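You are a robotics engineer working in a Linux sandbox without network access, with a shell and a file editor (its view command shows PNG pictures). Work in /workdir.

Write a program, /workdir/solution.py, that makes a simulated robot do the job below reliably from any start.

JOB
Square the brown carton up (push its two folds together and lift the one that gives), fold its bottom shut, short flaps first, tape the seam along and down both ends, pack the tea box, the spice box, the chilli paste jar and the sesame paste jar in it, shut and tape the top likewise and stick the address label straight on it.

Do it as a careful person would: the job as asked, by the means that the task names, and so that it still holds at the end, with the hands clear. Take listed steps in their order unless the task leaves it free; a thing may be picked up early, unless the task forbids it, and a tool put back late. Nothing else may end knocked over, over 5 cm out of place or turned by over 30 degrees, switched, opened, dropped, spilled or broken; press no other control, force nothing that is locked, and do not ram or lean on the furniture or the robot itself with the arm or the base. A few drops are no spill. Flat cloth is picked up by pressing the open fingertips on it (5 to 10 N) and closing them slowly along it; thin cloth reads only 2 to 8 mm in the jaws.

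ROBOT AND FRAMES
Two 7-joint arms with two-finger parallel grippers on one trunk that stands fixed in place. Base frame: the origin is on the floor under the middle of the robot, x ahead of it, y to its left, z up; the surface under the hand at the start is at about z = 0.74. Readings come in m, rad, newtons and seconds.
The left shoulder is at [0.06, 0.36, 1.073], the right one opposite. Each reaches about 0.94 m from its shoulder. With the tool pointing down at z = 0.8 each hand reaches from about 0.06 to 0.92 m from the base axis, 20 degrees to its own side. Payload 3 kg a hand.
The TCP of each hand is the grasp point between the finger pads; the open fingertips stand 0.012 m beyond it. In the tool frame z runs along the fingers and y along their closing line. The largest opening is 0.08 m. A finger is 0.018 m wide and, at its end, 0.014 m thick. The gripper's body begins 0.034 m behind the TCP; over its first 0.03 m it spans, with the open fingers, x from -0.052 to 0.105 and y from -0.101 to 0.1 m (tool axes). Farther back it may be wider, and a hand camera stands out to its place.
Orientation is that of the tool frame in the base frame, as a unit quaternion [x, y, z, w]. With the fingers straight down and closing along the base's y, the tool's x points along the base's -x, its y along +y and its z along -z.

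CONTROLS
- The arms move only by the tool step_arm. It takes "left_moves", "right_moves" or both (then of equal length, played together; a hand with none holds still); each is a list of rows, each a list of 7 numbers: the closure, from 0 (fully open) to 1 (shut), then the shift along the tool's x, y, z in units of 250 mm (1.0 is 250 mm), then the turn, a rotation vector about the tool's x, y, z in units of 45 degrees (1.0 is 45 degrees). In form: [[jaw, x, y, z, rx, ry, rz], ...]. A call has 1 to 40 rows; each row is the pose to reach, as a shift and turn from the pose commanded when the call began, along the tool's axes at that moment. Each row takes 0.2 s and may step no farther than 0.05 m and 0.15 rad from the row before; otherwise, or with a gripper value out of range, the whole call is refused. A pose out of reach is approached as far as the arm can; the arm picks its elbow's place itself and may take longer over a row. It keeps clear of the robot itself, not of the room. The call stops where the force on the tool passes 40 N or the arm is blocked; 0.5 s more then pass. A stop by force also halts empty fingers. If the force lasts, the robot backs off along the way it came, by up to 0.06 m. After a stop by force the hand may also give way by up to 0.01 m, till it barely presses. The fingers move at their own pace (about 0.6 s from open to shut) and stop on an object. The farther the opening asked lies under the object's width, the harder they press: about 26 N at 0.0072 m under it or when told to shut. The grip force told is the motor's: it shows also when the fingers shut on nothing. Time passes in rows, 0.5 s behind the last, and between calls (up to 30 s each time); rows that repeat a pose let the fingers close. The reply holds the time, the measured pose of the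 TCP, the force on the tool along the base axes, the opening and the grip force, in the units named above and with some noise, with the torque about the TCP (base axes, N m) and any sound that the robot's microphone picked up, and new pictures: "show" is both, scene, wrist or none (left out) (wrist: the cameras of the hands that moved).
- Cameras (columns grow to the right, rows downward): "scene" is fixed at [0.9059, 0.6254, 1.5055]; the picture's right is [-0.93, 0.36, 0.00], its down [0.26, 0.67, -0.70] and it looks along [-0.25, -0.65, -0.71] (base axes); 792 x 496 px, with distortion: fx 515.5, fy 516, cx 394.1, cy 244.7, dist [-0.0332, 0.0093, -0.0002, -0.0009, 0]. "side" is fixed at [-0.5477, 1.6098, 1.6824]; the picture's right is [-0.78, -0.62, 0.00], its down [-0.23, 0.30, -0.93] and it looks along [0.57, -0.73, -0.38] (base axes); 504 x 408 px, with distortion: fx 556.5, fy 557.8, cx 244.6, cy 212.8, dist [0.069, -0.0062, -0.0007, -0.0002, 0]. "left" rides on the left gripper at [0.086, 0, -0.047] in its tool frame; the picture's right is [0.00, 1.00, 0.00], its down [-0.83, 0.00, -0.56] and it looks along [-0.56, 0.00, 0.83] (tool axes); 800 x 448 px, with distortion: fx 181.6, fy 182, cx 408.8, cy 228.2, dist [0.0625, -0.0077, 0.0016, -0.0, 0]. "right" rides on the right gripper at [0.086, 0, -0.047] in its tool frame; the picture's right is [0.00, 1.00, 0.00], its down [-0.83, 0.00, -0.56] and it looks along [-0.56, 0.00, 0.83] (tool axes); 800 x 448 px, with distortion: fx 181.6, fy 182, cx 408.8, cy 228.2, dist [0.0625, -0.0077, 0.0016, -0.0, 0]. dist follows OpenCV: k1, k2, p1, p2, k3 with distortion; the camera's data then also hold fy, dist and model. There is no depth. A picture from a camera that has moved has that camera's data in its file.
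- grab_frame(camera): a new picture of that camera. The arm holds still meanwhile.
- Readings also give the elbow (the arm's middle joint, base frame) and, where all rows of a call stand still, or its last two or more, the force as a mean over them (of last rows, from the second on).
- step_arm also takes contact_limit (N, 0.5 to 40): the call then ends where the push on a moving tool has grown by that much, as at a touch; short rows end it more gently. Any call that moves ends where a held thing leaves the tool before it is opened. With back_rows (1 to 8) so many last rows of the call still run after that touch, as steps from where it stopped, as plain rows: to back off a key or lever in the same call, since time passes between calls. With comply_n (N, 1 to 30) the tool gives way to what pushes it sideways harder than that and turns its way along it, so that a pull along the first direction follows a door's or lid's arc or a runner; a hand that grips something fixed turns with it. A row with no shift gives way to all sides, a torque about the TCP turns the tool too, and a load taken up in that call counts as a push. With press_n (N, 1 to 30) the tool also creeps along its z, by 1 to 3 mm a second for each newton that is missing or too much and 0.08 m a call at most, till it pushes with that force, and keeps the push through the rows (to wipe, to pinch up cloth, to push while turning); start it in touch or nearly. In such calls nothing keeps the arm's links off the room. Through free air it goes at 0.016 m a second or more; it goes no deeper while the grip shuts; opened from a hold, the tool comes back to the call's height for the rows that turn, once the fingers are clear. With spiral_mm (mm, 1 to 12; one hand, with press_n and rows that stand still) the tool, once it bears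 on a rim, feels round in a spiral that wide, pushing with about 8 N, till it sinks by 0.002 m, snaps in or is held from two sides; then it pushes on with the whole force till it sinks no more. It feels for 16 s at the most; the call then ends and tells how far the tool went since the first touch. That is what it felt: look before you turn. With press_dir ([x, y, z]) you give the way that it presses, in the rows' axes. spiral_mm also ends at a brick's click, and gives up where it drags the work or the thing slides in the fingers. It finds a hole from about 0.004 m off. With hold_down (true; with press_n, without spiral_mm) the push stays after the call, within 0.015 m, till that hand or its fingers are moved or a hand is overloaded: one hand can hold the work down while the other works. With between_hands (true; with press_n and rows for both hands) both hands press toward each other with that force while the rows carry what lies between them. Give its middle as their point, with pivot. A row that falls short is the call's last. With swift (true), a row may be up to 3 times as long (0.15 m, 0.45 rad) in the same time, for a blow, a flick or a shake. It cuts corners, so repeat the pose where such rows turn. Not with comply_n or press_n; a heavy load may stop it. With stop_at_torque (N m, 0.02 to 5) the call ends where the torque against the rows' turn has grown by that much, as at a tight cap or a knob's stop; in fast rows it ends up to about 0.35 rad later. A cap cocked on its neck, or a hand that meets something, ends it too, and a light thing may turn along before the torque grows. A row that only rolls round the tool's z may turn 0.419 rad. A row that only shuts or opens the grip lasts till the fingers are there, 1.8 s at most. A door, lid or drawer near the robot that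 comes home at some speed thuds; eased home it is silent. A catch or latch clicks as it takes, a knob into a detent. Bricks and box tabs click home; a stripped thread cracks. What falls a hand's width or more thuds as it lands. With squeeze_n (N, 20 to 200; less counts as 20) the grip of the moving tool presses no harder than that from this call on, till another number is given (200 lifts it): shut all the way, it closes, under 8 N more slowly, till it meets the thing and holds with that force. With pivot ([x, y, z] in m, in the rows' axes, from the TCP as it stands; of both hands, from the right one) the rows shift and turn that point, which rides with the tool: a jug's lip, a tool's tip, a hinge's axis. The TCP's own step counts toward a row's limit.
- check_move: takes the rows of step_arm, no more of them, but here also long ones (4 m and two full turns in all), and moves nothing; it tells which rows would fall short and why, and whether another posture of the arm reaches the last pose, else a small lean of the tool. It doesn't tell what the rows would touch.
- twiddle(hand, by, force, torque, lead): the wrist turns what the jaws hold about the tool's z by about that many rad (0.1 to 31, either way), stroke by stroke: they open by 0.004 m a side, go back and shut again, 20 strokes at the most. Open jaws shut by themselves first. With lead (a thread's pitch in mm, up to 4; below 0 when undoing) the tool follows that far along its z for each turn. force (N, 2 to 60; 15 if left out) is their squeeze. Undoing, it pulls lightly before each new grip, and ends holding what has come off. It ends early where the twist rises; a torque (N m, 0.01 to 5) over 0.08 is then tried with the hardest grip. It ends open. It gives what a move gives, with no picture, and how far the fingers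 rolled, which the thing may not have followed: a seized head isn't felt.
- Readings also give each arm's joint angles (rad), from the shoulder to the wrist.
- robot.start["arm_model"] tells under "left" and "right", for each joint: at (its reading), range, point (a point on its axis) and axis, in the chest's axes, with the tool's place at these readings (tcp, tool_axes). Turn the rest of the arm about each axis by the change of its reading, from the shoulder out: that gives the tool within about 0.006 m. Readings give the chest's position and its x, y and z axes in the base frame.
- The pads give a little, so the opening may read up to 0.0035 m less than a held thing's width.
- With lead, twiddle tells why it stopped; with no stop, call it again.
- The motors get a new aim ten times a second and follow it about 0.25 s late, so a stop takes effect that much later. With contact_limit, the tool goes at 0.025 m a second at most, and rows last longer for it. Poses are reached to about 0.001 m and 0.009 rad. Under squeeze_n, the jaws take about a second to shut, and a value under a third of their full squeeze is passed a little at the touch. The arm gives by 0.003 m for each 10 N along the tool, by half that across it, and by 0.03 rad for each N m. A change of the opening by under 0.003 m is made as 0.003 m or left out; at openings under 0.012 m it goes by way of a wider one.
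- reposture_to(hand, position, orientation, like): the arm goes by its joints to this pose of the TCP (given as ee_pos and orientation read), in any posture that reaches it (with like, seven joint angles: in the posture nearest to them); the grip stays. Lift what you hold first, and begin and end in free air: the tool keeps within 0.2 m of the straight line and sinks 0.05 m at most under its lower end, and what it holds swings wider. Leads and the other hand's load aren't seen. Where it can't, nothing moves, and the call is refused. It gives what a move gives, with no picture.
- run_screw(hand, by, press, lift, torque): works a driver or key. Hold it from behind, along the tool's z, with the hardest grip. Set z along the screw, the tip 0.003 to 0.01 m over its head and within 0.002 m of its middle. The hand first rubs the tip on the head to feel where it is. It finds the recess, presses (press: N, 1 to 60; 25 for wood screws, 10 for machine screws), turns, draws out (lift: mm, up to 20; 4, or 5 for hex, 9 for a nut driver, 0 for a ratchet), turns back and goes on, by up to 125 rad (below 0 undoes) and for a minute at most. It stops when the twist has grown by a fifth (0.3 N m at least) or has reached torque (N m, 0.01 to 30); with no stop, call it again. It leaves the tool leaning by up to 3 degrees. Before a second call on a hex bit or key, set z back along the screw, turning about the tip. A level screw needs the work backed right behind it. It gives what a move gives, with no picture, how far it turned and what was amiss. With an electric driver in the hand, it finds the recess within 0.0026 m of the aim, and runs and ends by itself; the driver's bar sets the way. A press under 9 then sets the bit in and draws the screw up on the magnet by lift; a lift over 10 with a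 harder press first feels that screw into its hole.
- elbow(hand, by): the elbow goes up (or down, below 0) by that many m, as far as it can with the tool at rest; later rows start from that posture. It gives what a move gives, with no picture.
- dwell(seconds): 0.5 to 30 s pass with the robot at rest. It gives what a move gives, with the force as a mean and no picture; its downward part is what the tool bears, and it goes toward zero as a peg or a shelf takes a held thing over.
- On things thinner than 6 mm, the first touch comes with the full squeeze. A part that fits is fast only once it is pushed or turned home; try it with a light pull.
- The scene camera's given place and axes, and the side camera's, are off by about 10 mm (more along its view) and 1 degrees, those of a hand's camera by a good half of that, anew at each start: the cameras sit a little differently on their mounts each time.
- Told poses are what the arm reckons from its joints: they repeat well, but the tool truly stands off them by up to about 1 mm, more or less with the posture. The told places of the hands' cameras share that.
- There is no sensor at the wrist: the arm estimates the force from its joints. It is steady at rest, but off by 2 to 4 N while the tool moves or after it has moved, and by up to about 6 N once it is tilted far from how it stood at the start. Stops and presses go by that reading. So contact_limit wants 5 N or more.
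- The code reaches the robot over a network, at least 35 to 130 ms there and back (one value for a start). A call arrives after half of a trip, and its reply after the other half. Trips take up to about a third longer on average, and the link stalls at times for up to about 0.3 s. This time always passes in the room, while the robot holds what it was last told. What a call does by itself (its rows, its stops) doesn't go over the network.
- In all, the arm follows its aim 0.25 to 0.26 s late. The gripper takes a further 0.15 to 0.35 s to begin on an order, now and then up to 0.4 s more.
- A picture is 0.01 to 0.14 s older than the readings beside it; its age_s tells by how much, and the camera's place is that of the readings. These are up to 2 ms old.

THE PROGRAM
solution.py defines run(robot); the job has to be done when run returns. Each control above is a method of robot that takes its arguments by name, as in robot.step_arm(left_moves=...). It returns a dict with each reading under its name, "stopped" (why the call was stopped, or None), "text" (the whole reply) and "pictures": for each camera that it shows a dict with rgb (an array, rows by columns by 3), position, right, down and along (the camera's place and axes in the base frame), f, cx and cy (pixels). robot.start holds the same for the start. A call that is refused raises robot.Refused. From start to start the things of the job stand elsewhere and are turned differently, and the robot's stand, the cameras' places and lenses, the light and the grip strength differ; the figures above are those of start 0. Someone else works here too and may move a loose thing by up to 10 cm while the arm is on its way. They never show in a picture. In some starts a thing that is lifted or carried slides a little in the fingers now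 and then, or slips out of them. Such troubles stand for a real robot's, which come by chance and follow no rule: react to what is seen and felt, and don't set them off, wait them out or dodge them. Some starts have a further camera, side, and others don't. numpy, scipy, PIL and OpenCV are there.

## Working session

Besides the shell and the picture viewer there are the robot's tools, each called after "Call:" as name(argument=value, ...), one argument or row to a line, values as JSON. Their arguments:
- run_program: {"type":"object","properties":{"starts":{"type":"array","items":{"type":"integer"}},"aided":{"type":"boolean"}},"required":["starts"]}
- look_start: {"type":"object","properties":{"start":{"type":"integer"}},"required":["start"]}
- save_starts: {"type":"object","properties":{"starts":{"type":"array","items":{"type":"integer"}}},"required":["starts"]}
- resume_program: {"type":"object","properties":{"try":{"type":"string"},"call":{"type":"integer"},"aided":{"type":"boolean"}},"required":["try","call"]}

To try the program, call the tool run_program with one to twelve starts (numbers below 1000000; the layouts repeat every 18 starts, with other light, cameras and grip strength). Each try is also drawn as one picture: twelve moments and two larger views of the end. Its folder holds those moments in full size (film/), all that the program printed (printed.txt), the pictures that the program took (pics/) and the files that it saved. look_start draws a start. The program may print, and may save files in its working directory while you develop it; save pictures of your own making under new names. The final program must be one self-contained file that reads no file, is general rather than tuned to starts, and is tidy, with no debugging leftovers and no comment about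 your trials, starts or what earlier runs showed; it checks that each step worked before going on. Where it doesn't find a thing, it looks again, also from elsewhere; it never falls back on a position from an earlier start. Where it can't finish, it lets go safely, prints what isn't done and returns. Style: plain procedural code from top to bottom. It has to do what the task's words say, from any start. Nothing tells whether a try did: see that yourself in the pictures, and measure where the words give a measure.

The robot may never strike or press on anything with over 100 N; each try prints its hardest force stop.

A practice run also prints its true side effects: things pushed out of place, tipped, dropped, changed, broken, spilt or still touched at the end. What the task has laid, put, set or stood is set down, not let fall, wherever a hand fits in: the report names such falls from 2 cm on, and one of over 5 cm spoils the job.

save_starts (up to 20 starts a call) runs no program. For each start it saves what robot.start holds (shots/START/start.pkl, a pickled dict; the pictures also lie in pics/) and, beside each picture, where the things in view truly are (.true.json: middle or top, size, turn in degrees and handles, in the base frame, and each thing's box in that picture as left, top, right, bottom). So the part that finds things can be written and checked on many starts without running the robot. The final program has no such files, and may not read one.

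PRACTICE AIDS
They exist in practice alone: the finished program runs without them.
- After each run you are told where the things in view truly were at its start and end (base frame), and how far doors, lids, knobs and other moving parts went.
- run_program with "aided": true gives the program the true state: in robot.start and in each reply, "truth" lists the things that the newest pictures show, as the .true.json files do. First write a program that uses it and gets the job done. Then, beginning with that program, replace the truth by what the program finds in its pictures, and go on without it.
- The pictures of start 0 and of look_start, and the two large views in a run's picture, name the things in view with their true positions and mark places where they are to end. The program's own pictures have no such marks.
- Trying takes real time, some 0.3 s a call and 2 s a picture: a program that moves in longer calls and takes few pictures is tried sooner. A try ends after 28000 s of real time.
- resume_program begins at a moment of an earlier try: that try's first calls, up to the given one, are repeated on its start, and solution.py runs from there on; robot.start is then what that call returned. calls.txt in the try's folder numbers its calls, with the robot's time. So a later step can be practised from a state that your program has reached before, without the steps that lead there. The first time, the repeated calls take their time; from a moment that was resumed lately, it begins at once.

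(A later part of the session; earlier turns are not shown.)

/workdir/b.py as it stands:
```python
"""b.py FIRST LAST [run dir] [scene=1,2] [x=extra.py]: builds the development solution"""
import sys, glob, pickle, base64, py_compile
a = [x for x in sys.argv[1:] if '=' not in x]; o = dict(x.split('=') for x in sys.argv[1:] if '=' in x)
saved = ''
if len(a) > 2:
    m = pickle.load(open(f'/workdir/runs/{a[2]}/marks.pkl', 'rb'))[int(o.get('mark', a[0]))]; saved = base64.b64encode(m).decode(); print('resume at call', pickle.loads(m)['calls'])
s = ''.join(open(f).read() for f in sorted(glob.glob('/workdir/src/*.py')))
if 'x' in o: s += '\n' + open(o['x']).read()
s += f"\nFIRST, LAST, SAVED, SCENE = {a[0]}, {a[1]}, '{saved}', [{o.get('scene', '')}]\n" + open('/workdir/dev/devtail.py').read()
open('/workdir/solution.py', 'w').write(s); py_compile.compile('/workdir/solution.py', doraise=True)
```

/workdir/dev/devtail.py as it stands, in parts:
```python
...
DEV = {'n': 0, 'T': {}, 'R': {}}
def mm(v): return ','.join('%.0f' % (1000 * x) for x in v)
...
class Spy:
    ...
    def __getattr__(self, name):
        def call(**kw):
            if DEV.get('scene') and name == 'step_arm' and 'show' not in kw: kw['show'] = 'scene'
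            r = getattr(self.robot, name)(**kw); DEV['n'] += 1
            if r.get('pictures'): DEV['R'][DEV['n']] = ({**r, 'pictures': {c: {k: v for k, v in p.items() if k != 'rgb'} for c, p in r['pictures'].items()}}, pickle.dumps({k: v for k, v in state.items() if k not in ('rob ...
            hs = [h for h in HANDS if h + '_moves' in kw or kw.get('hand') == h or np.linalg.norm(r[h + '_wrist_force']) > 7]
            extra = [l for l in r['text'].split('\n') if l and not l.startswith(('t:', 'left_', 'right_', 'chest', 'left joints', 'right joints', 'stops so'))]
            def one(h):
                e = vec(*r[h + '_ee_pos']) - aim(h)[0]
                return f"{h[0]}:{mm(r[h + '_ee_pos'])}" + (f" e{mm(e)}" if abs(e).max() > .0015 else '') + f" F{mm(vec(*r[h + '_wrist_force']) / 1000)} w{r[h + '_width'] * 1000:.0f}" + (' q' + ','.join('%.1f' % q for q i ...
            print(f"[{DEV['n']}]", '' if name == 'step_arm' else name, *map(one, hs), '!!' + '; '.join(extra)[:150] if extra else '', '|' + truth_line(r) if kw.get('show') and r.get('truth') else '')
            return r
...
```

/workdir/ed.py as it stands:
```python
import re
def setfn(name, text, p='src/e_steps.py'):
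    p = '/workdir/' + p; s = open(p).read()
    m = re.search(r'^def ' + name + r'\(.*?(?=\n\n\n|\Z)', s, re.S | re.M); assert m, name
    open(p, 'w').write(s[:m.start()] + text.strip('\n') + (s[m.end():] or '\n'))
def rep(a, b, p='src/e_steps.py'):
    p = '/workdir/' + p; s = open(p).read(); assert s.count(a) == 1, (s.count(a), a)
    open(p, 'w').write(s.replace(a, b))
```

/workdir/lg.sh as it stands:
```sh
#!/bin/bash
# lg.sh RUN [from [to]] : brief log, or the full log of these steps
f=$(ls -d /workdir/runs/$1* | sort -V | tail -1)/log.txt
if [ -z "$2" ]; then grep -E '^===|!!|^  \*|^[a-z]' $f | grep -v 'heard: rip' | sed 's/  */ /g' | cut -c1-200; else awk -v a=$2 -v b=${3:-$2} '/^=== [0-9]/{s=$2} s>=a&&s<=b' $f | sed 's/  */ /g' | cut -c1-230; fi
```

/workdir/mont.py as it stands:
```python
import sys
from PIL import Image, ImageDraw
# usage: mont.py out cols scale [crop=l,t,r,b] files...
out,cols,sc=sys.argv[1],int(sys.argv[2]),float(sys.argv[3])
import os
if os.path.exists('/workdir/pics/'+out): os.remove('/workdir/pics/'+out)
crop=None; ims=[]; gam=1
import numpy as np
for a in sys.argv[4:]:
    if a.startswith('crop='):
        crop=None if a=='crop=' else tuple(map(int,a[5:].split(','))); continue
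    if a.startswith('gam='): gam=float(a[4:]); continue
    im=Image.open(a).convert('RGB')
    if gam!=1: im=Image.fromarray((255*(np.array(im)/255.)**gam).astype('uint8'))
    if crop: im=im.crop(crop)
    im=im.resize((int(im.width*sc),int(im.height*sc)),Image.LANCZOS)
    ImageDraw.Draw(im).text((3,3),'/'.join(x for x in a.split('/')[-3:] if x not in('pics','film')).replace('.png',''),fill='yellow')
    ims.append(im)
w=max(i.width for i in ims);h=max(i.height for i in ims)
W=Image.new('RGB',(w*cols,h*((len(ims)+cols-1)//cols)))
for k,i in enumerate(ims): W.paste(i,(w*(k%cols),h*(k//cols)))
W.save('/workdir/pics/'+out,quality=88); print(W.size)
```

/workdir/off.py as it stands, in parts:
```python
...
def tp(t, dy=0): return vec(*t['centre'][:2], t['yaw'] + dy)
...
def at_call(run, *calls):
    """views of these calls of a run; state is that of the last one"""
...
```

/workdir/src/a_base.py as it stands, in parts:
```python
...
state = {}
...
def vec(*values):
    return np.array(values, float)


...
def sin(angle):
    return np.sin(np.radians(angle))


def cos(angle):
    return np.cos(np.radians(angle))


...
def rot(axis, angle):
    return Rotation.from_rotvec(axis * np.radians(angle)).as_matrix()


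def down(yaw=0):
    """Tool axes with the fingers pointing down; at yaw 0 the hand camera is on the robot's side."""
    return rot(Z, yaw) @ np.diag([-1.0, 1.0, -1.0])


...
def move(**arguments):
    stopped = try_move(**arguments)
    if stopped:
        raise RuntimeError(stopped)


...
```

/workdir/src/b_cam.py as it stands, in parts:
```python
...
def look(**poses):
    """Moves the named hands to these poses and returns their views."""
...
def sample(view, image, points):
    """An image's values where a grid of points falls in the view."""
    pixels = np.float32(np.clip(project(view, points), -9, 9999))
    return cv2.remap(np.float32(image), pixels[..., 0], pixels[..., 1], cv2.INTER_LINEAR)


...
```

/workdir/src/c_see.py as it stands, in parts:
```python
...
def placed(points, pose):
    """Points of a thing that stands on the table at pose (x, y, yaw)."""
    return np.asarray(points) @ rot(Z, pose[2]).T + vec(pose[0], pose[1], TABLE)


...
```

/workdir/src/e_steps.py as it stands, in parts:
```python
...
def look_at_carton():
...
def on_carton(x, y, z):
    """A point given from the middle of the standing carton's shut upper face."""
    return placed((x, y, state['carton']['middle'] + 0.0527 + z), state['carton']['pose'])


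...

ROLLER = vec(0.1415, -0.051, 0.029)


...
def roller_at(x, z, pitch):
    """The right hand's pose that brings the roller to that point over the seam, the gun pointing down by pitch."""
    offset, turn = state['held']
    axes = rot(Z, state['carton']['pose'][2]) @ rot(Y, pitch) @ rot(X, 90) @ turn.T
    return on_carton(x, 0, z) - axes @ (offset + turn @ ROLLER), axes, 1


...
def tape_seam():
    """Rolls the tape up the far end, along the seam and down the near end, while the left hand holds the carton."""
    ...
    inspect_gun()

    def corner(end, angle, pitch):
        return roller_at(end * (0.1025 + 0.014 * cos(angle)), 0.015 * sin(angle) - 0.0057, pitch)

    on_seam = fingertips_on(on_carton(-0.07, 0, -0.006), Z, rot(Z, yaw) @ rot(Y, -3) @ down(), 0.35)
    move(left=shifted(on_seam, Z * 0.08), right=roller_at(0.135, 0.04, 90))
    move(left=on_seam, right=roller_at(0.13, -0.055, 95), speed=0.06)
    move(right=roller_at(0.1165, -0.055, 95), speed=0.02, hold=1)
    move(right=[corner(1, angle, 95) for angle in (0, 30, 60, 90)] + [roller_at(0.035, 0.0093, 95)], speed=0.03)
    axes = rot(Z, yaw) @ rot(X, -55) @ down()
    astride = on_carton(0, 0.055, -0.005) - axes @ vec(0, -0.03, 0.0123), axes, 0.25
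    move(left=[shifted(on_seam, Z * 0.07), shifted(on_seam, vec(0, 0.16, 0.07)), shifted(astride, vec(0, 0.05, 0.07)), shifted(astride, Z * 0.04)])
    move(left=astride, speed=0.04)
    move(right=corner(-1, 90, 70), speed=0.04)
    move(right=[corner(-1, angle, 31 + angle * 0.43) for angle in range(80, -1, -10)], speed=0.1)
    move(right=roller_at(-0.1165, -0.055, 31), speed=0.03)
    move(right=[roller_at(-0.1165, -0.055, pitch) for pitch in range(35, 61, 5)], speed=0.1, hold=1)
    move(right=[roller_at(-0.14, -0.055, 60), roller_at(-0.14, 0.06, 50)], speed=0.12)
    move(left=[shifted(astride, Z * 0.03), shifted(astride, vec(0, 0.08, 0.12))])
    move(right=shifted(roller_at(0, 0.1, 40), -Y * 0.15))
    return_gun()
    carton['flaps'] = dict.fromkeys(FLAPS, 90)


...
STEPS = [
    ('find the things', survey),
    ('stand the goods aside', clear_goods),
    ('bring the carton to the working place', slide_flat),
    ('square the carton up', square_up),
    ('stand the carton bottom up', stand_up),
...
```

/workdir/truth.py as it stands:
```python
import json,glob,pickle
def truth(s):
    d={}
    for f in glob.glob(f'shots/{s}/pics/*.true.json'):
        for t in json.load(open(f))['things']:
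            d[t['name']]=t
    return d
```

View /workdir/pics/a.jpg

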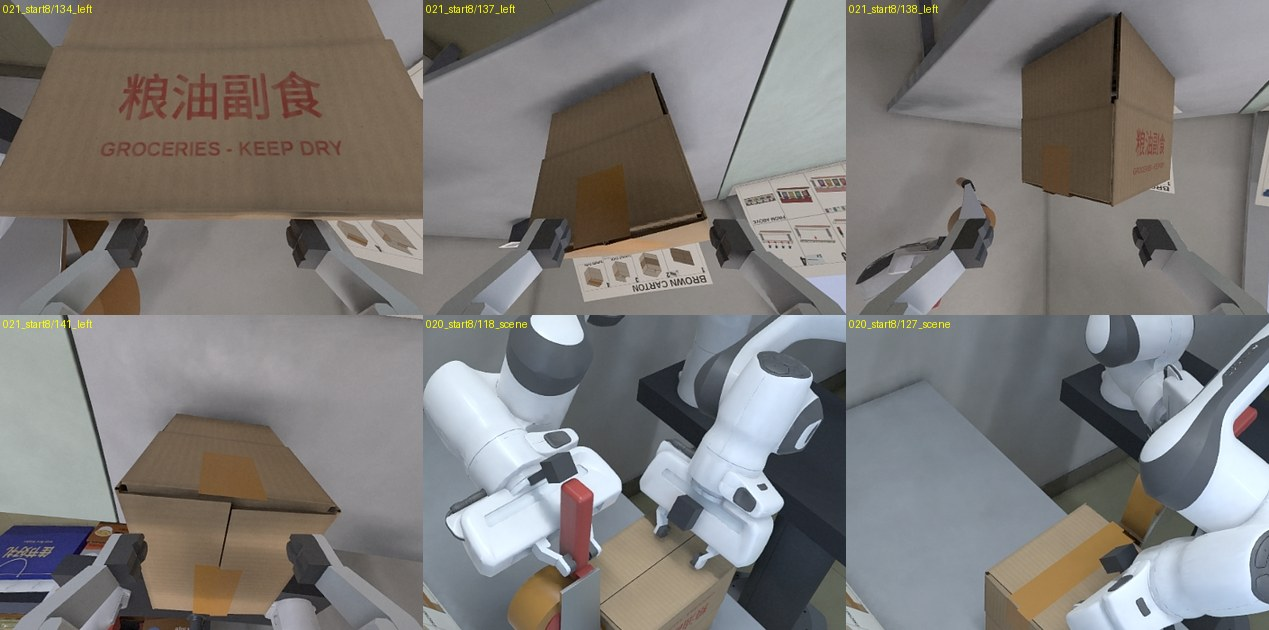

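```bash
cd /workdir && python3 - <<'E'
from ed import *
rep('''            print(f"[{DEV['n']}]",''','''            if 'held' in state and .018 < r['right_width'] < .035 and 'right' in hs:
                p, R = vec(*r['right_ee_pos']), Rotation.from_quat(r['right_orientation']).as_matrix()
                extra.append('rol' + mm((p + R @ (state['held'][0] + state['held'][1] @ ROLLER) - on_carton(0, 0, 0)) @ rot(Z, state['carton']['pose'][2])) + ' T%.2f' % r['right_torque'][1])
            print(f"[{DEV['n']}]",''','dev/devtail.py')
rep("return roller_at(end * (0.1025 + 0.014 * cos(angle)), 0.015 * sin(angle) - 0.0057, pitch)","return roller_at(end * (0.1025 + (WALL[end] - 0.1025) * cos(angle)), 0.015 * sin(angle) - 0.0057, pitch)")
rep("ROLLER = vec(0.1415, -0.051, 0.029)","ROLLER = vec(0.1415, -0.051, 0.029)\nWALL = {1: 0.1115, -1: 0.113}")
rep("roller_at(0.1165, -0.055, 95), speed=0.02, hold=1)","roller_at(WALL[1], -0.055, 95), speed=0.02, hold=1)\n    move(right=roller_at(WALL[1], -0.03, 95), speed=0.03)\n    move(right=roller_at(WALL[1], -0.008, 95), speed=0.03)")
rep("move(right=roller_at(-0.1165, -0.055, 31), speed=0.03)","move(right=roller_at(-WALL[-1], -0.055, 31), speed=0.03)")
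rep("move(right=[roller_at(-0.1165, -0.055, pitch) for pitch in range(35, 61, 5)], speed=0.1, hold=1)","for pitch in (40, 46, 52, 58): move(right=roller_at(-0.115, -0.055, pitch), speed=0.1, hold=1)")
rep("astride = on_carton(0, 0.055, -0.005)","astride = on_carton(0, 0.055, -0.008)")
E
cat > dev/x2.py <<'E'
def ends():
    yaw = state['carton']['pose'][2]
    tape_seam()
    look_at_carton()
    look(left=(on_carton(0.13, 0, 0.09), down(yaw - 180), 0), right=(on_carton(-0.14, 0, 0.09), down(yaw), 0))
STEPS[8] = STEPS[18] = ('tape', ends)
E
python3 b.py 8 8 036_start19 x=dev/x2.py
```

```text
resume at call 86
```

Call:
resume_program(
  try="036_start19",
  call=86,
  aided=true,
)

```text
start 19: the program ran to its end; ended at 320 s after 35 calls; force stops 0; side effects: none; picture: runs/040_start19/film.png
truly, at the start (base frame, m): brown carton middle [0.618, -0.026, 0.742], turned -105.0 degrees; tea box middle [0.678, 0.196, 0.777], turned -18.0 degrees; brown carton inside top [0.575, -0.015, 0.818], turned -105.0 degrees; spice box middle [0.817, 0.13, 0.775], turned -100.0 degrees; chilli paste jar middle [0.463, 0.158, 0.777], turned 2.0 degrees; sesame paste jar middle [0.793, -0.057, 0.773], turned -4.0 degrees; address label middle [0.855, -0.383, 0.815], turned -80.0 degrees; brown carton back top flap middle [0.666, -0.193, 0.751], turned to 0.0 degrees (shut 90.0, open 0.0); red tape gun middle [0.59, -0.48, 0.769], turned 15.0 degrees; brown carton back wall middle [0.58, -0.171, 0.751], turned to 178.0 degrees (shut 90.0, open 0.0); brown carton left bottom flap middle [0.544, 0.025, 0.748], turned to 0.0 degrees (shut 90.0, open 0.0); brown carton right bottom flap middle [0.49, -0.179, 0.744], turned to -0.0 degrees (shut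 90.0, open 0.0); brown carton back bottom flap middle [0.494, -0.148, 0.751], turned to 0.0 degrees (shut 90.0, open 0.0); brown carton front bottom flap middle [0.532, -0.003, 0.742], turned to 0.0 degrees (shut 90.0, open 0.0); brown carton left wall middle [0.626, 0.003, 0.748], turned to 2.0 degrees (shut 90.0, open 0.0); label feeder middle [0.88, -0.379, 0.777], turned -80.0 degrees
truly, at the end (base frame, m): brown carton middle [0.565, -0.049, 0.866], turned 1.0 degrees; tea box middle [0.478, 0.673, 0.777], turned -90.0 degrees; brown carton inside top [0.563, 0.028, 0.911], turned 1.0 degrees; spice box middle [0.58, 0.569, 0.775], turned -89.0 degrees; chilli paste jar middle [0.581, 0.675, 0.777], turned -96.0 degrees; sesame paste jar middle [0.478, 0.569, 0.773], turned -37.0 degrees; address label middle [0.855, -0.383, 0.815], turned -80.0 degrees; brown carton right bottom flap middle [0.635, 0.031, 0.913], turned to 90.0 degrees (shut 90.0, open 0.0); brown carton left bottom flap middle [0.498, 0.025, 0.913], turned to 90.0 degrees (shut 90.0, open 0.0); brown carton right wall middle [0.673, 0.03, 0.866], turned to 87.4 degrees (shut 90.0, open 0.0); brown carton left wall middle [0.46, 0.026, 0.866], turned to 87.4 degrees (shut 90.0, open 0.0); brown carton back bottom flap middle [0.569, 0.066, 0.917], turned to 90.3 degrees (shut 90.0, open 0.0); brown carton front bottom flap middle [0.564, -0.011, 0.917], turned to 90.3 degrees (shut 90.0, open 0.0); brown carton back wall middle [0.568, 0.105, 0.866], turned to 92.6 degrees (shut 90.0, open 0.0); brown carton right top flap middle [0.673, 0.03, 0.782], turned to -0.0 degrees (shut 90.0, open 0.0); brown carton left top flap middle [0.46, 0.026, 0.782], turned to 0.0 degrees (shut 90.0,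 open 0.0)
truly, parts that move: brown carton back top flap turns from 90 (shut) to 0 (open) degrees: 0 at the start, 0 to 1.6 on the way, 1.6 at the end; brown carton back wall turns from 90 (shut) to 0 (open) degrees: 178 at the start, 45 to 178 on the way, 92.6 at the end; brown carton left bottom flap turns from 90 (shut) to 0 (open) degrees: 0 at the start, 0 to 109.8 on the way, 90 at the end; brown carton right bottom flap turns from 90 (shut) to 0 (open) degrees: -0 at the start, -0 to 109.3 on the way, 90 at the end; brown carton back bottom flap turns from 90 (shut) to 0 (open) degrees: 0 at the start, 0 to 90.3 on the way, 90.3 at the end; brown carton front bottom flap turns from 90 (shut) to 0 (open) degrees: 0 at the start, 0 to 90.4 on the way, 90.3 at the end; brown carton left wall turns from 90 (shut) to 0 (open) degrees: 2 at the start, 2 to 135 on the way, 87.4 at the end; brown carton front top flap turns from 90 (shut) to 0 (open) degrees: 0 at the start, 0 to 4.1 on the way, 1 at the end
```

```bash
cd /workdir && ./lg.sh 040 8 | sed 's/ b:.*//'; python3 mont.py a.jpg 2 1.5 gam=0.7 crop=250,100,560,380 $(ls runs/040_start*/pics/*.png | sort -V | tail -2)
```

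```text
=== 8 tape t=230.7
[87] l:544,181,1116 F1,1,1 w80 r:545,-120,1117 F1,-0,1 w80 |C565,-51,866 y1 t90 I564,26,911 w88
 * carton True 566,26 y0.9 sk2.6 48/53/78/74 (91 1) true 564,26,911 y1 t 88
[88] r:520,-516,911 e-2,-1,1 F-0,-2,1 w80 |C565,-51,866 y1 t90 I564,26,911 w88
 * gun 590,-479 15.1 (88 89) true 590,-480,769 y15 t0 
[89] r:546,-507,819 F-0,-1,-0 w48 
[90] r:546,-507,768 F-1,1,1 w48 q-0.6,0.5,0.3,2.4,0.2,-0.0,-0.8 el257,-471,1309 
[91] r:546,-507,768 F-3,0,3 w22 q-0.6,0.5,0.3,2.4,0.2,-0.0,-0.8 el257,-470,1309 
[92] r:546,-508,919 F0,0,-4 w22 
[93] l:583,226,1179 F2,4,-1 w80 r:645,28,1202 e2,1,-1 F-2,-3,-8 w22 !!rol61,1,89 T0.30 
[94] l:583,226,1179 F2,4,-1 w80 r:645,28,1202 e2,1,-1 F-1,-3,-7 w22 !!rol61,0,89 T0.33 |C565,-51,866 y1 t90 I564,26,911 w88
[95] l:455,135,1179 F2,-1,-2 w80 r:644,28,1202 F-2,-2,-7 w22 !!rol61,0,89 T0.26 |C565,-51,866 y1 t90 I564,26,911 w88
gun in hand [-0.6 0.5 -0.2] 0.69
[96] l:494,25,1005 F1,2,-0 w52 r:735,30,1150 F-3,-2,-7 w22 !!rol135,1,39 T0.25 
[97] l:495,24,931 e-1,-1,6 F-1,2,16 w51 r:747,30,1052 F-2,-3,-6 w22 !!rol130,1,-56 T0.27 
[98] l:495,25,931 e-1,-1,5 F-0,2,16 w51 r:731,28,1052 e3,-1,-0 F3,-2,-8 w22 !!rol120,-0,-57 T-0.60 
[99] l:495,25,931 e-1,-1,5 F-1,3,16 w51 r:731,28,1076 e3,-1,-1 F3,-3,-7 w22 !!heard: rip; rol119,-2,-32 T-0.66 
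[100] l:494,25,931 e-1,-1,5 F-2,3,17 w51 r:731,28,1099 e3,-1,-1 F3,-2,-7 w22 !!heard: rip; rol119,-1,-10 T-0.64 
[101] l:495,24,931 e-1,-1,5 F-0,2,16 w51 r:652,27,1118 F-1,-2,1 w22 !!heard: rip, rip, rip; rol34,-0,11 T0.54 
[102] l:564,110,932 F3,5,1 w60 
[103] l:565,109,900 e-0,0,6 F-0,1,20 w62 
[104] l:565,110,900 e-0,1,6 F1,2,19 w62 r:431,24,1121 F-2,-1,-1 w22 !!heard: rip, rip, rip, rip; rol-101,-1,11 T0.04 
[105] l:565,110,899 e-0,1,6 F2,1,19 w62 r:306,23,1043 e0,1,2 F-3,-3,4 w23 q-0.1,-0.7,1.0,2.9,2.6,1.2,-0.2 el-108,-274,1339 !!rol-108,1,2 T-1.16 
[106] l:565,110,899 e-0,1,6 F2,1,18 w62 r:306,24,995 e0,1,3 F-2,-2,6 w29 q-0.2,-0.5,1.2,2.9,2.6,1.3,-0.4 el-54,-254,1360 !!heard: rip; rol-106,3,-44 T-1.60 
[107] l:565,110,899 e-0,1,6 F2,1,19 w62 r:326,24,1016 e1,1,3 F-1,-2,5 w30 q-0.2,-0.6,1.1,2.9,2.5,1.2,-0.2 el-54,-257,1361 !!heard: rip; rol-107,2,-45 T-1.70 
[108] l:565,110,899 e-0,1,6 F3,0,18 w62 r:342,24,1030 e0,1,4 F-3,-1,8 w30 q-0.2,-0.5,1.0,2.8,2.4,1.2,-0.1 el-44,-260,1366 !!rol-105,2,-44 T-1.85 
[109] l:565,109,899 e-0,1,6 F3,0,18 w62 r:360,25,1041 e0,2,5 F-3,-1,10 w32 !!heard: rip; rol-104,2,-44 T-1.96 
[110] l:565,110,899 e-0,1,6 F3,1,17 w62 r:379,24,1050 e1,1,5 F-4,-1,11 w33 !!rol-102,2,-44 T-2.12 
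[111] l:565,110,899 e-0,1,6 F2,1,18 w62 r:330,23,1148 F-1,-2,-7 w22 !!heard: snap; rol-141,-0,59 T0.38 
[112] l:564,190,1013 F1,2,-2 w60 q-1.4,1.2,1.6,2.4,-0.3,0.6,0.4 el194,629,1200 r:330,24,1148 F-2,-2,-8 w22 !!rol-139,1,60 T0.34 
[113] r:442,-125,1168 F-1,-3,-8 w22 !!rol-2,-149,99 T0.48 
[114] r:546,-507,819 F0,0,-5 w22 !!rol166,-518,-101 T0.18 
[115] r:546,-508,771 F-1,0,-3 w22 q-0.6,0.5,0.3,2.5,0.1,-0.0,-0.7 el253,-474,1310 !!rol167,-519,-149 T0.12 
[116] r:546,-508,819 F0,-1,-1 w48 
[117] r:546,-508,1038 F-1,0,-1 w48 
[118] l:546,176,1116 F0,4,-2 w80 r:547,-123,1116 F1,-0,0 w80 |C565,-49,866 y1 t90 I563,28,911 w87
[119] reposture_to l:546,176,1116 F1,2,-1 w80 
[120] reposture_to r:546,-123,1115 F-0,-0,-0 w80 
 * carton True 566,28 y0.9 sk2.3 81/81/82/84 (95 -1) true 563,28,911 y1 t 87
[121] l:696,30,1009 F1,3,-0 w80 r:426,26,1009 F1,-1,0 w80 |C565,-49,866 y1 t90 I563,28,911 w87
=== END 319.9
(930, 420)
```

View /workdir/pics/a.jpg

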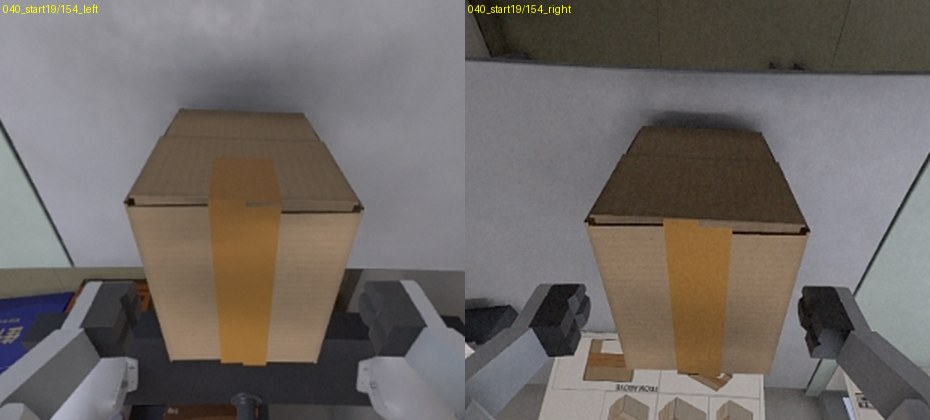

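```bash
cd /workdir && python3 - <<'E'
from ed import *
rep("WALL = {1: 0.1115, -1: 0.113}","WALL = {1: 0.111, -1: 0.1185}")
rep("move(right=roller_at(-WALL[-1], -0.055, 31), speed=0.03)","move(right=roller_at(-0.1135, -0.004, 31), speed=0.03)\n    move(right=roller_at(-0.1115, -0.055, 31), speed=0.03)")
rep("roller_at(-0.115, -0.055, pitch)","roller_at(-0.114, -0.055, pitch)")
E
python3 b.py 8 8 036_start19 x=dev/x2.py
```

```text
resume at call 86
```

Call:
resume_program(
  try="036_start19",
  call=86,
  aided=true,
)

```text
start 19: the program ran to its end; ended at 323 s after 36 calls; force stops 0; side effects: none; picture: runs/041_start19/film.png
truly, at the start (base frame, m): brown carton middle [0.618, -0.026, 0.742], turned -105.0 degrees; tea box middle [0.678, 0.196, 0.777], turned -18.0 degrees; brown carton inside top [0.575, -0.015, 0.818], turned -105.0 degrees; spice box middle [0.817, 0.13, 0.775], turned -100.0 degrees; chilli paste jar middle [0.463, 0.158, 0.777], turned 2.0 degrees; sesame paste jar middle [0.793, -0.057, 0.773], turned -4.0 degrees; address label middle [0.855, -0.383, 0.815], turned -80.0 degrees; brown carton back top flap middle [0.666, -0.193, 0.751], turned to 0.0 degrees (shut 90.0, open 0.0); red tape gun middle [0.59, -0.48, 0.769], turned 15.0 degrees; brown carton back wall middle [0.58, -0.171, 0.751], turned to 178.0 degrees (shut 90.0, open 0.0); brown carton left bottom flap middle [0.544, 0.025, 0.748], turned to 0.0 degrees (shut 90.0, open 0.0); brown carton right bottom flap middle [0.49, -0.179, 0.744], turned to -0.0 degrees (shut 90.0, open 0.0); brown carton back bottom flap middle [0.494, -0.148, 0.751], turned to 0.0 degrees (shut 90.0, open 0.0); brown carton front bottom flap middle [0.532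, -0.003, 0.742], turned to 0.0 degrees (shut 90.0, open 0.0); brown carton left wall middle [0.626, 0.003, 0.748], turned to 2.0 degrees (shut 90.0, open 0.0); label feeder middle [0.88, -0.379, 0.777], turned -80.0 degrees
truly, at the end (base frame, m): brown carton middle [0.568, -0.048, 0.866], turned 2.0 degrees; tea box middle [0.478, 0.673, 0.777], turned -90.0 degrees; brown carton inside top [0.565, 0.028, 0.911], turned 2.0 degrees; spice box middle [0.58, 0.569, 0.775], turned -89.0 degrees; chilli paste jar middle [0.581, 0.675, 0.777], turned -96.0 degrees; sesame paste jar middle [0.478, 0.569, 0.773], turned -37.0 degrees; address label middle [0.855, -0.383, 0.815], turned -80.0 degrees; brown carton right bottom flap middle [0.637, 0.032, 0.913], turned to 90.0 degrees (shut 90.0, open 0.0); brown carton left bottom flap middle [0.5, 0.024, 0.913], turned to 90.0 degrees (shut 90.0, open 0.0); brown carton right wall middle [0.675, 0.032, 0.866], turned to 87.5 degrees (shut 90.0, open 0.0); brown carton left wall middle [0.462, 0.025, 0.866], turned to 87.5 degrees (shut 90.0, open 0.0); brown carton back bottom flap middle [0.57, 0.067, 0.917], turned to 90.3 degrees (shut 90.0, open 0.0); brown carton front bottom flap middle [0.567, -0.01, 0.917], turned to 90.3 degrees (shut 90.0, open 0.0); brown carton back wall middle [0.569, 0.105, 0.866], turned to 92.5 degrees (shut 90.0, open 0.0); brown carton right top flap middle [0.675, 0.032, 0.782], turned to -0.0 degrees (shut 90.0, open 0.0); brown carton left top flap middle [0.462, 0.025, 0.782], turned to 0.0 degrees (shut 90.0, open 0.0)
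truly, parts that move: brown carton back top flap turns from 90 (shut) to 0 (open) degrees: 0 at the start, 0 to 1.5 on the way, 1.5 at the end; brown carton back wall turns from 90 (shut) to 0 (open) degrees: 178 at the start, 92.4 to 178 on the way, 92.5 at the end; brown carton left bottom flap turns from 90 (shut) to 0 (open) degrees: 0 at the start, 0 to 90 on the way, 90 at the end; brown carton right bottom flap turns from 90 (shut) to 0 (open) degrees: -0 at the start, -0 to 90 on the way, 90 at the end; brown carton back bottom flap turns from 90 (shut) to 0 (open) degrees: 0 at the start, 0 to 90.3 on the way, 90.3 at the end; brown carton front bottom flap turns from 90 (shut) to 0 (open) degrees: 0 at the start, 0 to 90.3 on the way, 90.3 at the end; brown carton left wall turns from 90 (shut) to 0 (open) degrees: 2 at the start, 2 to 87.6 on the way, 87.5 at the end; brown carton right wall turns from 90 (shut) to 0 (open) degrees: 87.6 at the start, 87.4 to 87.6 on the way, 87.5 at the end
```

```bash
cd /workdir && ./lg.sh 041 8 | sed 's/ b:.*//; s/ q-[^ ]* el[^ ]*//' | sed -n '12,28p;35,40p'; python3 mont.py a.jpg 2 1.5 gam=0.7 crop=250,100,560,380 $(ls runs/041_start*/pics/*.png | sort -V | tail -2)
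```

```text
[95] l:454,135,1178 F2,3,-0 w80 r:644,28,1201 F-2,-3,-7 w22 !!rol61,0,89 T0.20 |C565,-51,866 y1 t90 w88
gun in hand [-0.8 0.8 -0.4] 0.69
[96] l:495,25,1005 F-0,4,0 w52 r:736,29,1150 F-2,-3,-6 w22 !!rol136,0,39 T0.23 
[97] l:495,24,931 e-0,-2,6 F1,3,16 w51 r:747,29,1051 F-3,-3,-8 w22 !!rol131,1,-56 T0.31 
[98] l:495,24,931 e-0,-2,6 F0,4,16 w51 r:731,28,1052 e3,-0,-0 F2,-3,-7 w22 !!rol120,0,-57 T-0.72 
[99] l:495,23,931 e-0,-2,5 F-0,3,16 w51 r:731,28,1076 e3,-0,-1 F4,-2,-7 w22 !!heard: rip; rol120,-0,-33 T-0.53 
[100] l:495,23,931 e-0,-2,6 F-1,4,17 w51 r:730,28,1099 e2,-0,-1 F2,-2,-7 w22 !!heard: rip; rol119,-0,-10 T-0.74 
[101] l:495,23,931 e-0,-2,5 F1,3,15 w51 r:652,28,1118 F-1,-3,0 w22 !!heard: rip, rip, rip; rol34,1,11 T0.43 
[102] l:564,108,932 F2,2,0 w60 
[103] l:565,109,900 e0,-0,6 F3,1,22 w62 
[104] l:565,109,900 e-0,0,6 F3,2,21 w62 r:431,24,1122 F-1,-1,-1 w22 !!heard: rip, rip, rip, rip; rol-101,-1,11 T-0.04 
[105] l:565,109,900 e0,0,6 F4,2,20 w62 r:301,22,1041 F-1,-2,-6 w22 !!rol-120,-0,-8 T0.51 
[106] l:565,109,900 e0,0,6 F3,2,21 w62 r:304,24,1042 e-1,2,-1 F-7,-2,-7 w22 !!heard: rip; rol-119,2,-9 T1.08 
[107] l:565,109,900 e0,0,6 F4,2,21 w62 r:306,23,992 e-2,2,-0 F-8,-3,-6 w22 !!heard: rip; rol-117,1,-60 T1.24 
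[108] l:565,109,900 e1,0,6 F4,2,21 w62 r:326,24,1012 e-0,2,-1 F-5,-1,-6 w22 !!rol-116,1,-58 T0.96 
[109] l:565,109,900 e1,0,6 F4,2,22 w62 r:343,24,1025 F-5,-3,-8 w22 !!heard: snap; rol-116,-0,-58 T0.83 
[110] l:565,109,900 e1,0,6 F4,2,21 w62 r:360,24,1036 e-1,2,-0 F-10,-2,-5 w22 !!rol-118,1,-57 T1.27 
[117] r:545,-508,820 F0,2,-0 w48 
[118] r:546,-507,1039 F0,0,0 w48 
[119] l:546,177,1115 F1,2,-1 w80 r:547,-122,1115 e1,2,-1 F-1,-0,-1 w80 |C568,-48,866 y2 t90 I565,28,911 w88
[120] reposture_to l:546,177,1115 F0,3,1 w80 
[121] reposture_to r:547,-122,1115 F-1,-2,-1 w80 
 * carton True 567,29 y2.1 sk2.3 78/79/83/83 (96 -1) true 565,28,911 y2 t 88
(930, 420)
```

View /workdir/pics/a.jpg

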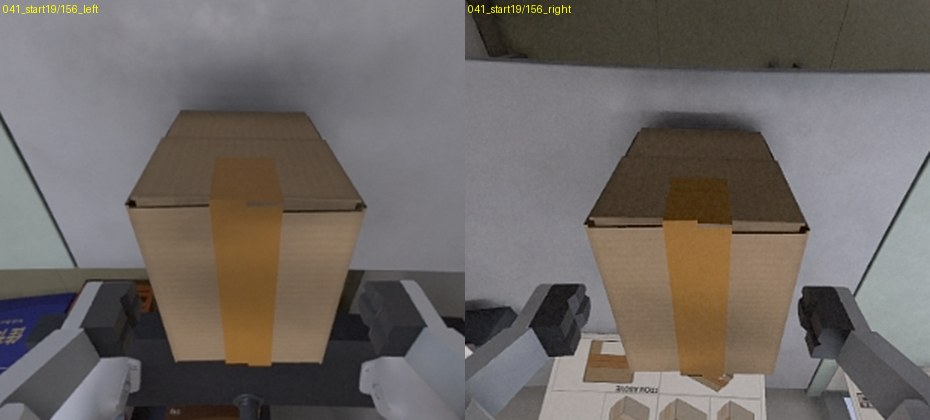

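```bash
cd /workdir && cat > /tmp/t.py <<'E'
exec(open('/workdir/off.py').read())
for run,n in (('039',239),('040',121),('041',122)):
    views=at_call(run,n)
    for view,end in zip(views,(1,-1)):
        line=[(end*0.108,z) for z in np.linspace(-0.07,-0.012,8)]+[(end*x,0) for x in np.linspace(0.098,0,5)]
        rgb=sample(view,cv2.GaussianBlur(view['rgb'],(0,0),1),np.array([[on_carton(x,y,z) for y in (-0.05,-0.011,0.011,0.05)] for x,z in line]))+3
        w=np.log(rgb[...,0]/rgb[...,2]); print(run,end,(100*(w[:,1:3].min(1)-w[:,[0,3]].mean(1))).round())
from truth import truth
for s in range(18):
    T=truth(s)
    if 'red tape gun' not in T or 'address label' not in T: print(s,'-'); continue
    g=tp(T['red tape gun']); l=tp(T['address label'],90)
    f=lambda p:((placed(p,g)-placed(Z*0,l))@rot(Z,l[2]))[:2]*1000
    print(s,'label',l,'gun',g,'roll',f((0.037,0.0095,0)).round(),'roller',f((0.1415,-0.051,0)).round(),'handle',f((-0.15,-0.017,0)).round())
E
python3 /tmp/t.py; python3 mont.py a.jpg 2 2 gam=0.7 crop=220,130,560,380 $(ls runs/041_start*/pics/*right.png | sort -V | tail -3 | head -1) $(ls runs/038_start*/pics/*right.png | sort -V | tail -2 | head -1)
```

```text
039 1 [12. 56. 61. 18.  2. -3. -1. -2. 67. 73. 80. 75. 75.]
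039 -1 [-2. -2. -1. -3. -1. -2.  0. -5. 77. 78. 75. 73. 67.]
040 1 [ 3. 19. 42. 42. 44. 44. 44. 49. 68. 71. 76. 77. 82.]
040 -1 [-1. -2. -2.  3. -2. -1.  1. -3. 80. 76. 85. 80. 74.]
041 1 [ 2. 23. 43. 44. 45. 45. 49. 51. 71. 71. 76. 75. 84.]
041 -1 [ -3.  18.  92.  86.  87.  89.  87. 106.  76.  80.  80.  77.  73.]
0 -
1 label [ 0.855 -0.383 10.   ] gun [ 0.59 -0.48 15.  ] roll [-242.  -37.] roller [-132.  -88.] handle [-426.  -80.]
2 label [ 0.946 -0.314  2.   ] gun [ 0.691 -0.414 21.   ] roll [-226.  -70.] roller [-108.  -93.] handle [-395. -156.]
3 label [ 0.75 -0.41  0.  ] gun [ 0.579 -0.548  5.   ] roll [-135. -125.] roller [ -26. -176.] handle [-319. -168.]
4 -
5 -
6 label [ 0.771 -0.308  2.   ] gun [ 0.612 -0.458  3.   ] roll [-127. -134.] roller [ -22. -193.] handle [-314. -164.]
7 label [  0.714  -0.24  -12.   ] gun [ 0.616 -0.419  7.   ] roll [ -27. -174.] roller [  92. -198.] handle [-195. -260.]
8 label [ 0.892 -0.435 16.   ] gun [ 0.678 -0.526 -5.   ] roll [-193.  -33.] roller [-117. -127.] handle [-377.    9.]
9 label [ 0.916 -0.255 -1.   ] gun [ 0.709 -0.31  17.   ] roll [-174.  -38.] roller [-56. -63.] handle [-343. -121.]
10 label [ 0.882 -0.262  1.   ] gun [ 0.603 -0.403 22.   ] roll [-250. -114.] roller [-131. -133.] handle [-415. -206.]
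11 -
12 label [ 0.799 -0.436  6.   ] gun [ 0.552 -0.502 18.   ] roll [-218.  -23.] roller [-104.  -60.] handle [-396.  -88.]
13 label [ 0.888 -0.432  4.   ] gun [ 0.731 -0.587  5.   ] roll [-131. -134.] roller [ -25. -192.] handle [-317. -163.]
14 label [ 0.926 -0.34   2.   ] gun [ 0.697 -0.439  5.   ] roll [-196.  -80.] roller [ -88. -134.] handle [-381. -116.]
15 -
16 label [  0.878  -0.414 -32.   ] gun [ 0.633 -0.437 22.   ] roll [-182. -114.] roller [-71. -65.] handle [-270. -281.]
17 -
(1360, 500)
```

View /workdir/pics/a.jpg

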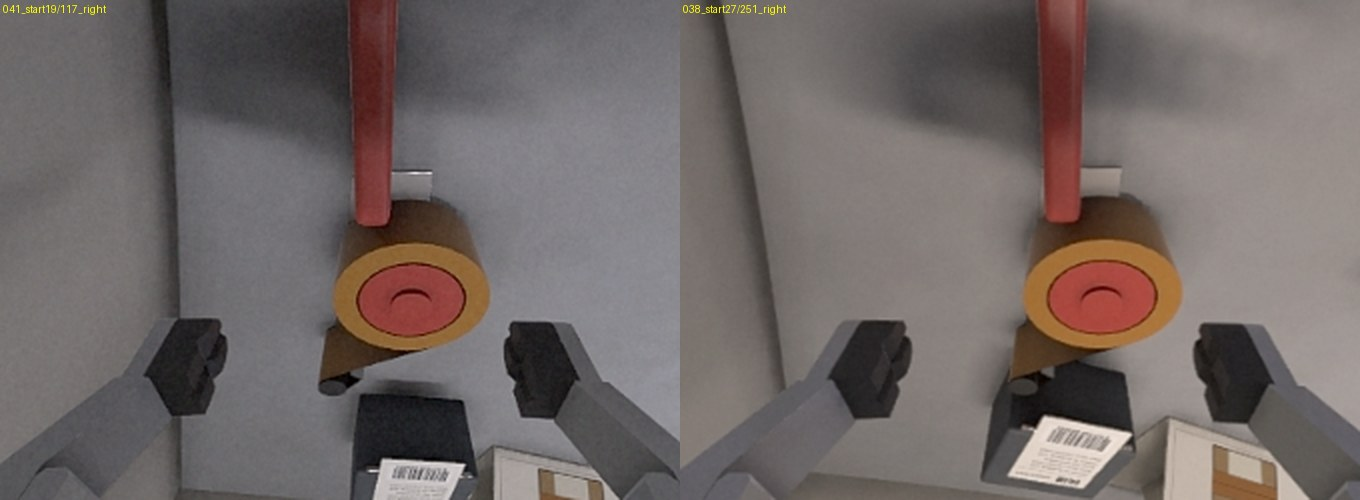

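```bash
cd /workdir && sed 's/  */ /g' runs/025_start8/log.txt | cut -c1-150 | tail -16; python3 mont.py a.jpg 3 2.2 gam=0.8 crop=320,130,510,290 $(ls runs/025_start8/pics/*left.png | sort -V | tail -6 | sed -n '1p;2p;4p;5p;6p') crop=310,230,500,390 $(ls runs/025_start8/pics/*right.png | sort -V | tail -1)
```

```text
[1] l: [ 719 -101 919] e[-1 -1 -1] a0 F[ 1 0 -1] w80 r: [ 809 -435 934] e[ 0 -1 0] a0 F[-2 0 -3] w36 
 q [ 0.1 0.91 0.62 1.64 0.02 -0.06 -0.67] [ 0. 0.65 -0.2 1.61 -2.07 0.1 0.71]
[2] l: [ 719 -100 920] e[-1 0 0] a0 F[1 0 0] w80 r: [ 847 -448 815] e[0 0 0] a0 F[ 0 0 -2] w36 
 label [0.892, -0.435, 0.815] [0.076, 0.114, 0.0] -74.0 0 [0.814, 0.816] 0.0365
 q [ 0.1 0.9 0.62 1.64 0.02 -0.06 -0.67] [-0.11 0.98 -0.06 1.32 -2.22 0.17 0.82]
[3] l: [ 720 -100 919] e[ 0 0 -1] a0 F[ 2 -1 -1] w80 r: [ 850 -449 831] e[ 4 -1 16] a2 F[-3 -1 21] w1 
 label [0.896, -0.439, 0.831] [0.076, 0.114, 0.0] -79.0 18 [0.815, 0.846] 0.0009
[4] l: [ 720 -100 919] e[ 1 0 -1] a0 F[ 2 -1 0] w80 r: [ 850 -449 832] e[ 4 -1 7] a1 F[ 5 -1 6] w0 
 label [0.892, -0.446, 0.84] [0.076, 0.114, 0.0] -79.0 35 [0.815, 0.865] 0.0003
[5] l: [ 720 -100 920] e[ 0 0 -1] a0 F[ 2 -1 0] w80 r: [ 847 -448 844] e[0 0 0] a0 F[-2 0 -4] w0 
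 label [0.892, -0.438, 0.838] [0.076, 0.114, 0.0] -80.0 22 [0.815, 0.861] 0.0003
[6] l: [ 720 -100 920] e[ 0 0 -1] a0 F[ 2 -1 0] w80 r: [ 847 -448 875] e[0 0 0] a0 F[-1 0 -4] w0 
 label [0.887, -0.433, 0.853] [0.076, 0.114, 0.0] -80.0 36 [0.815, 0.891] 0.0003
[7] l: [ 720 -100 920] e[ 0 0 -1] a0 F[ 2 -1 0] w80 r: [ 846 -448 935] e[ 0 -1 0] a0 F[ 0 1 -4] w0 
 label [0.88, -0.432, 0.905] [0.076, 0.114, 0.0] -80.0 46 [0.859, 0.951] 0.0003
(1254, 704)
```

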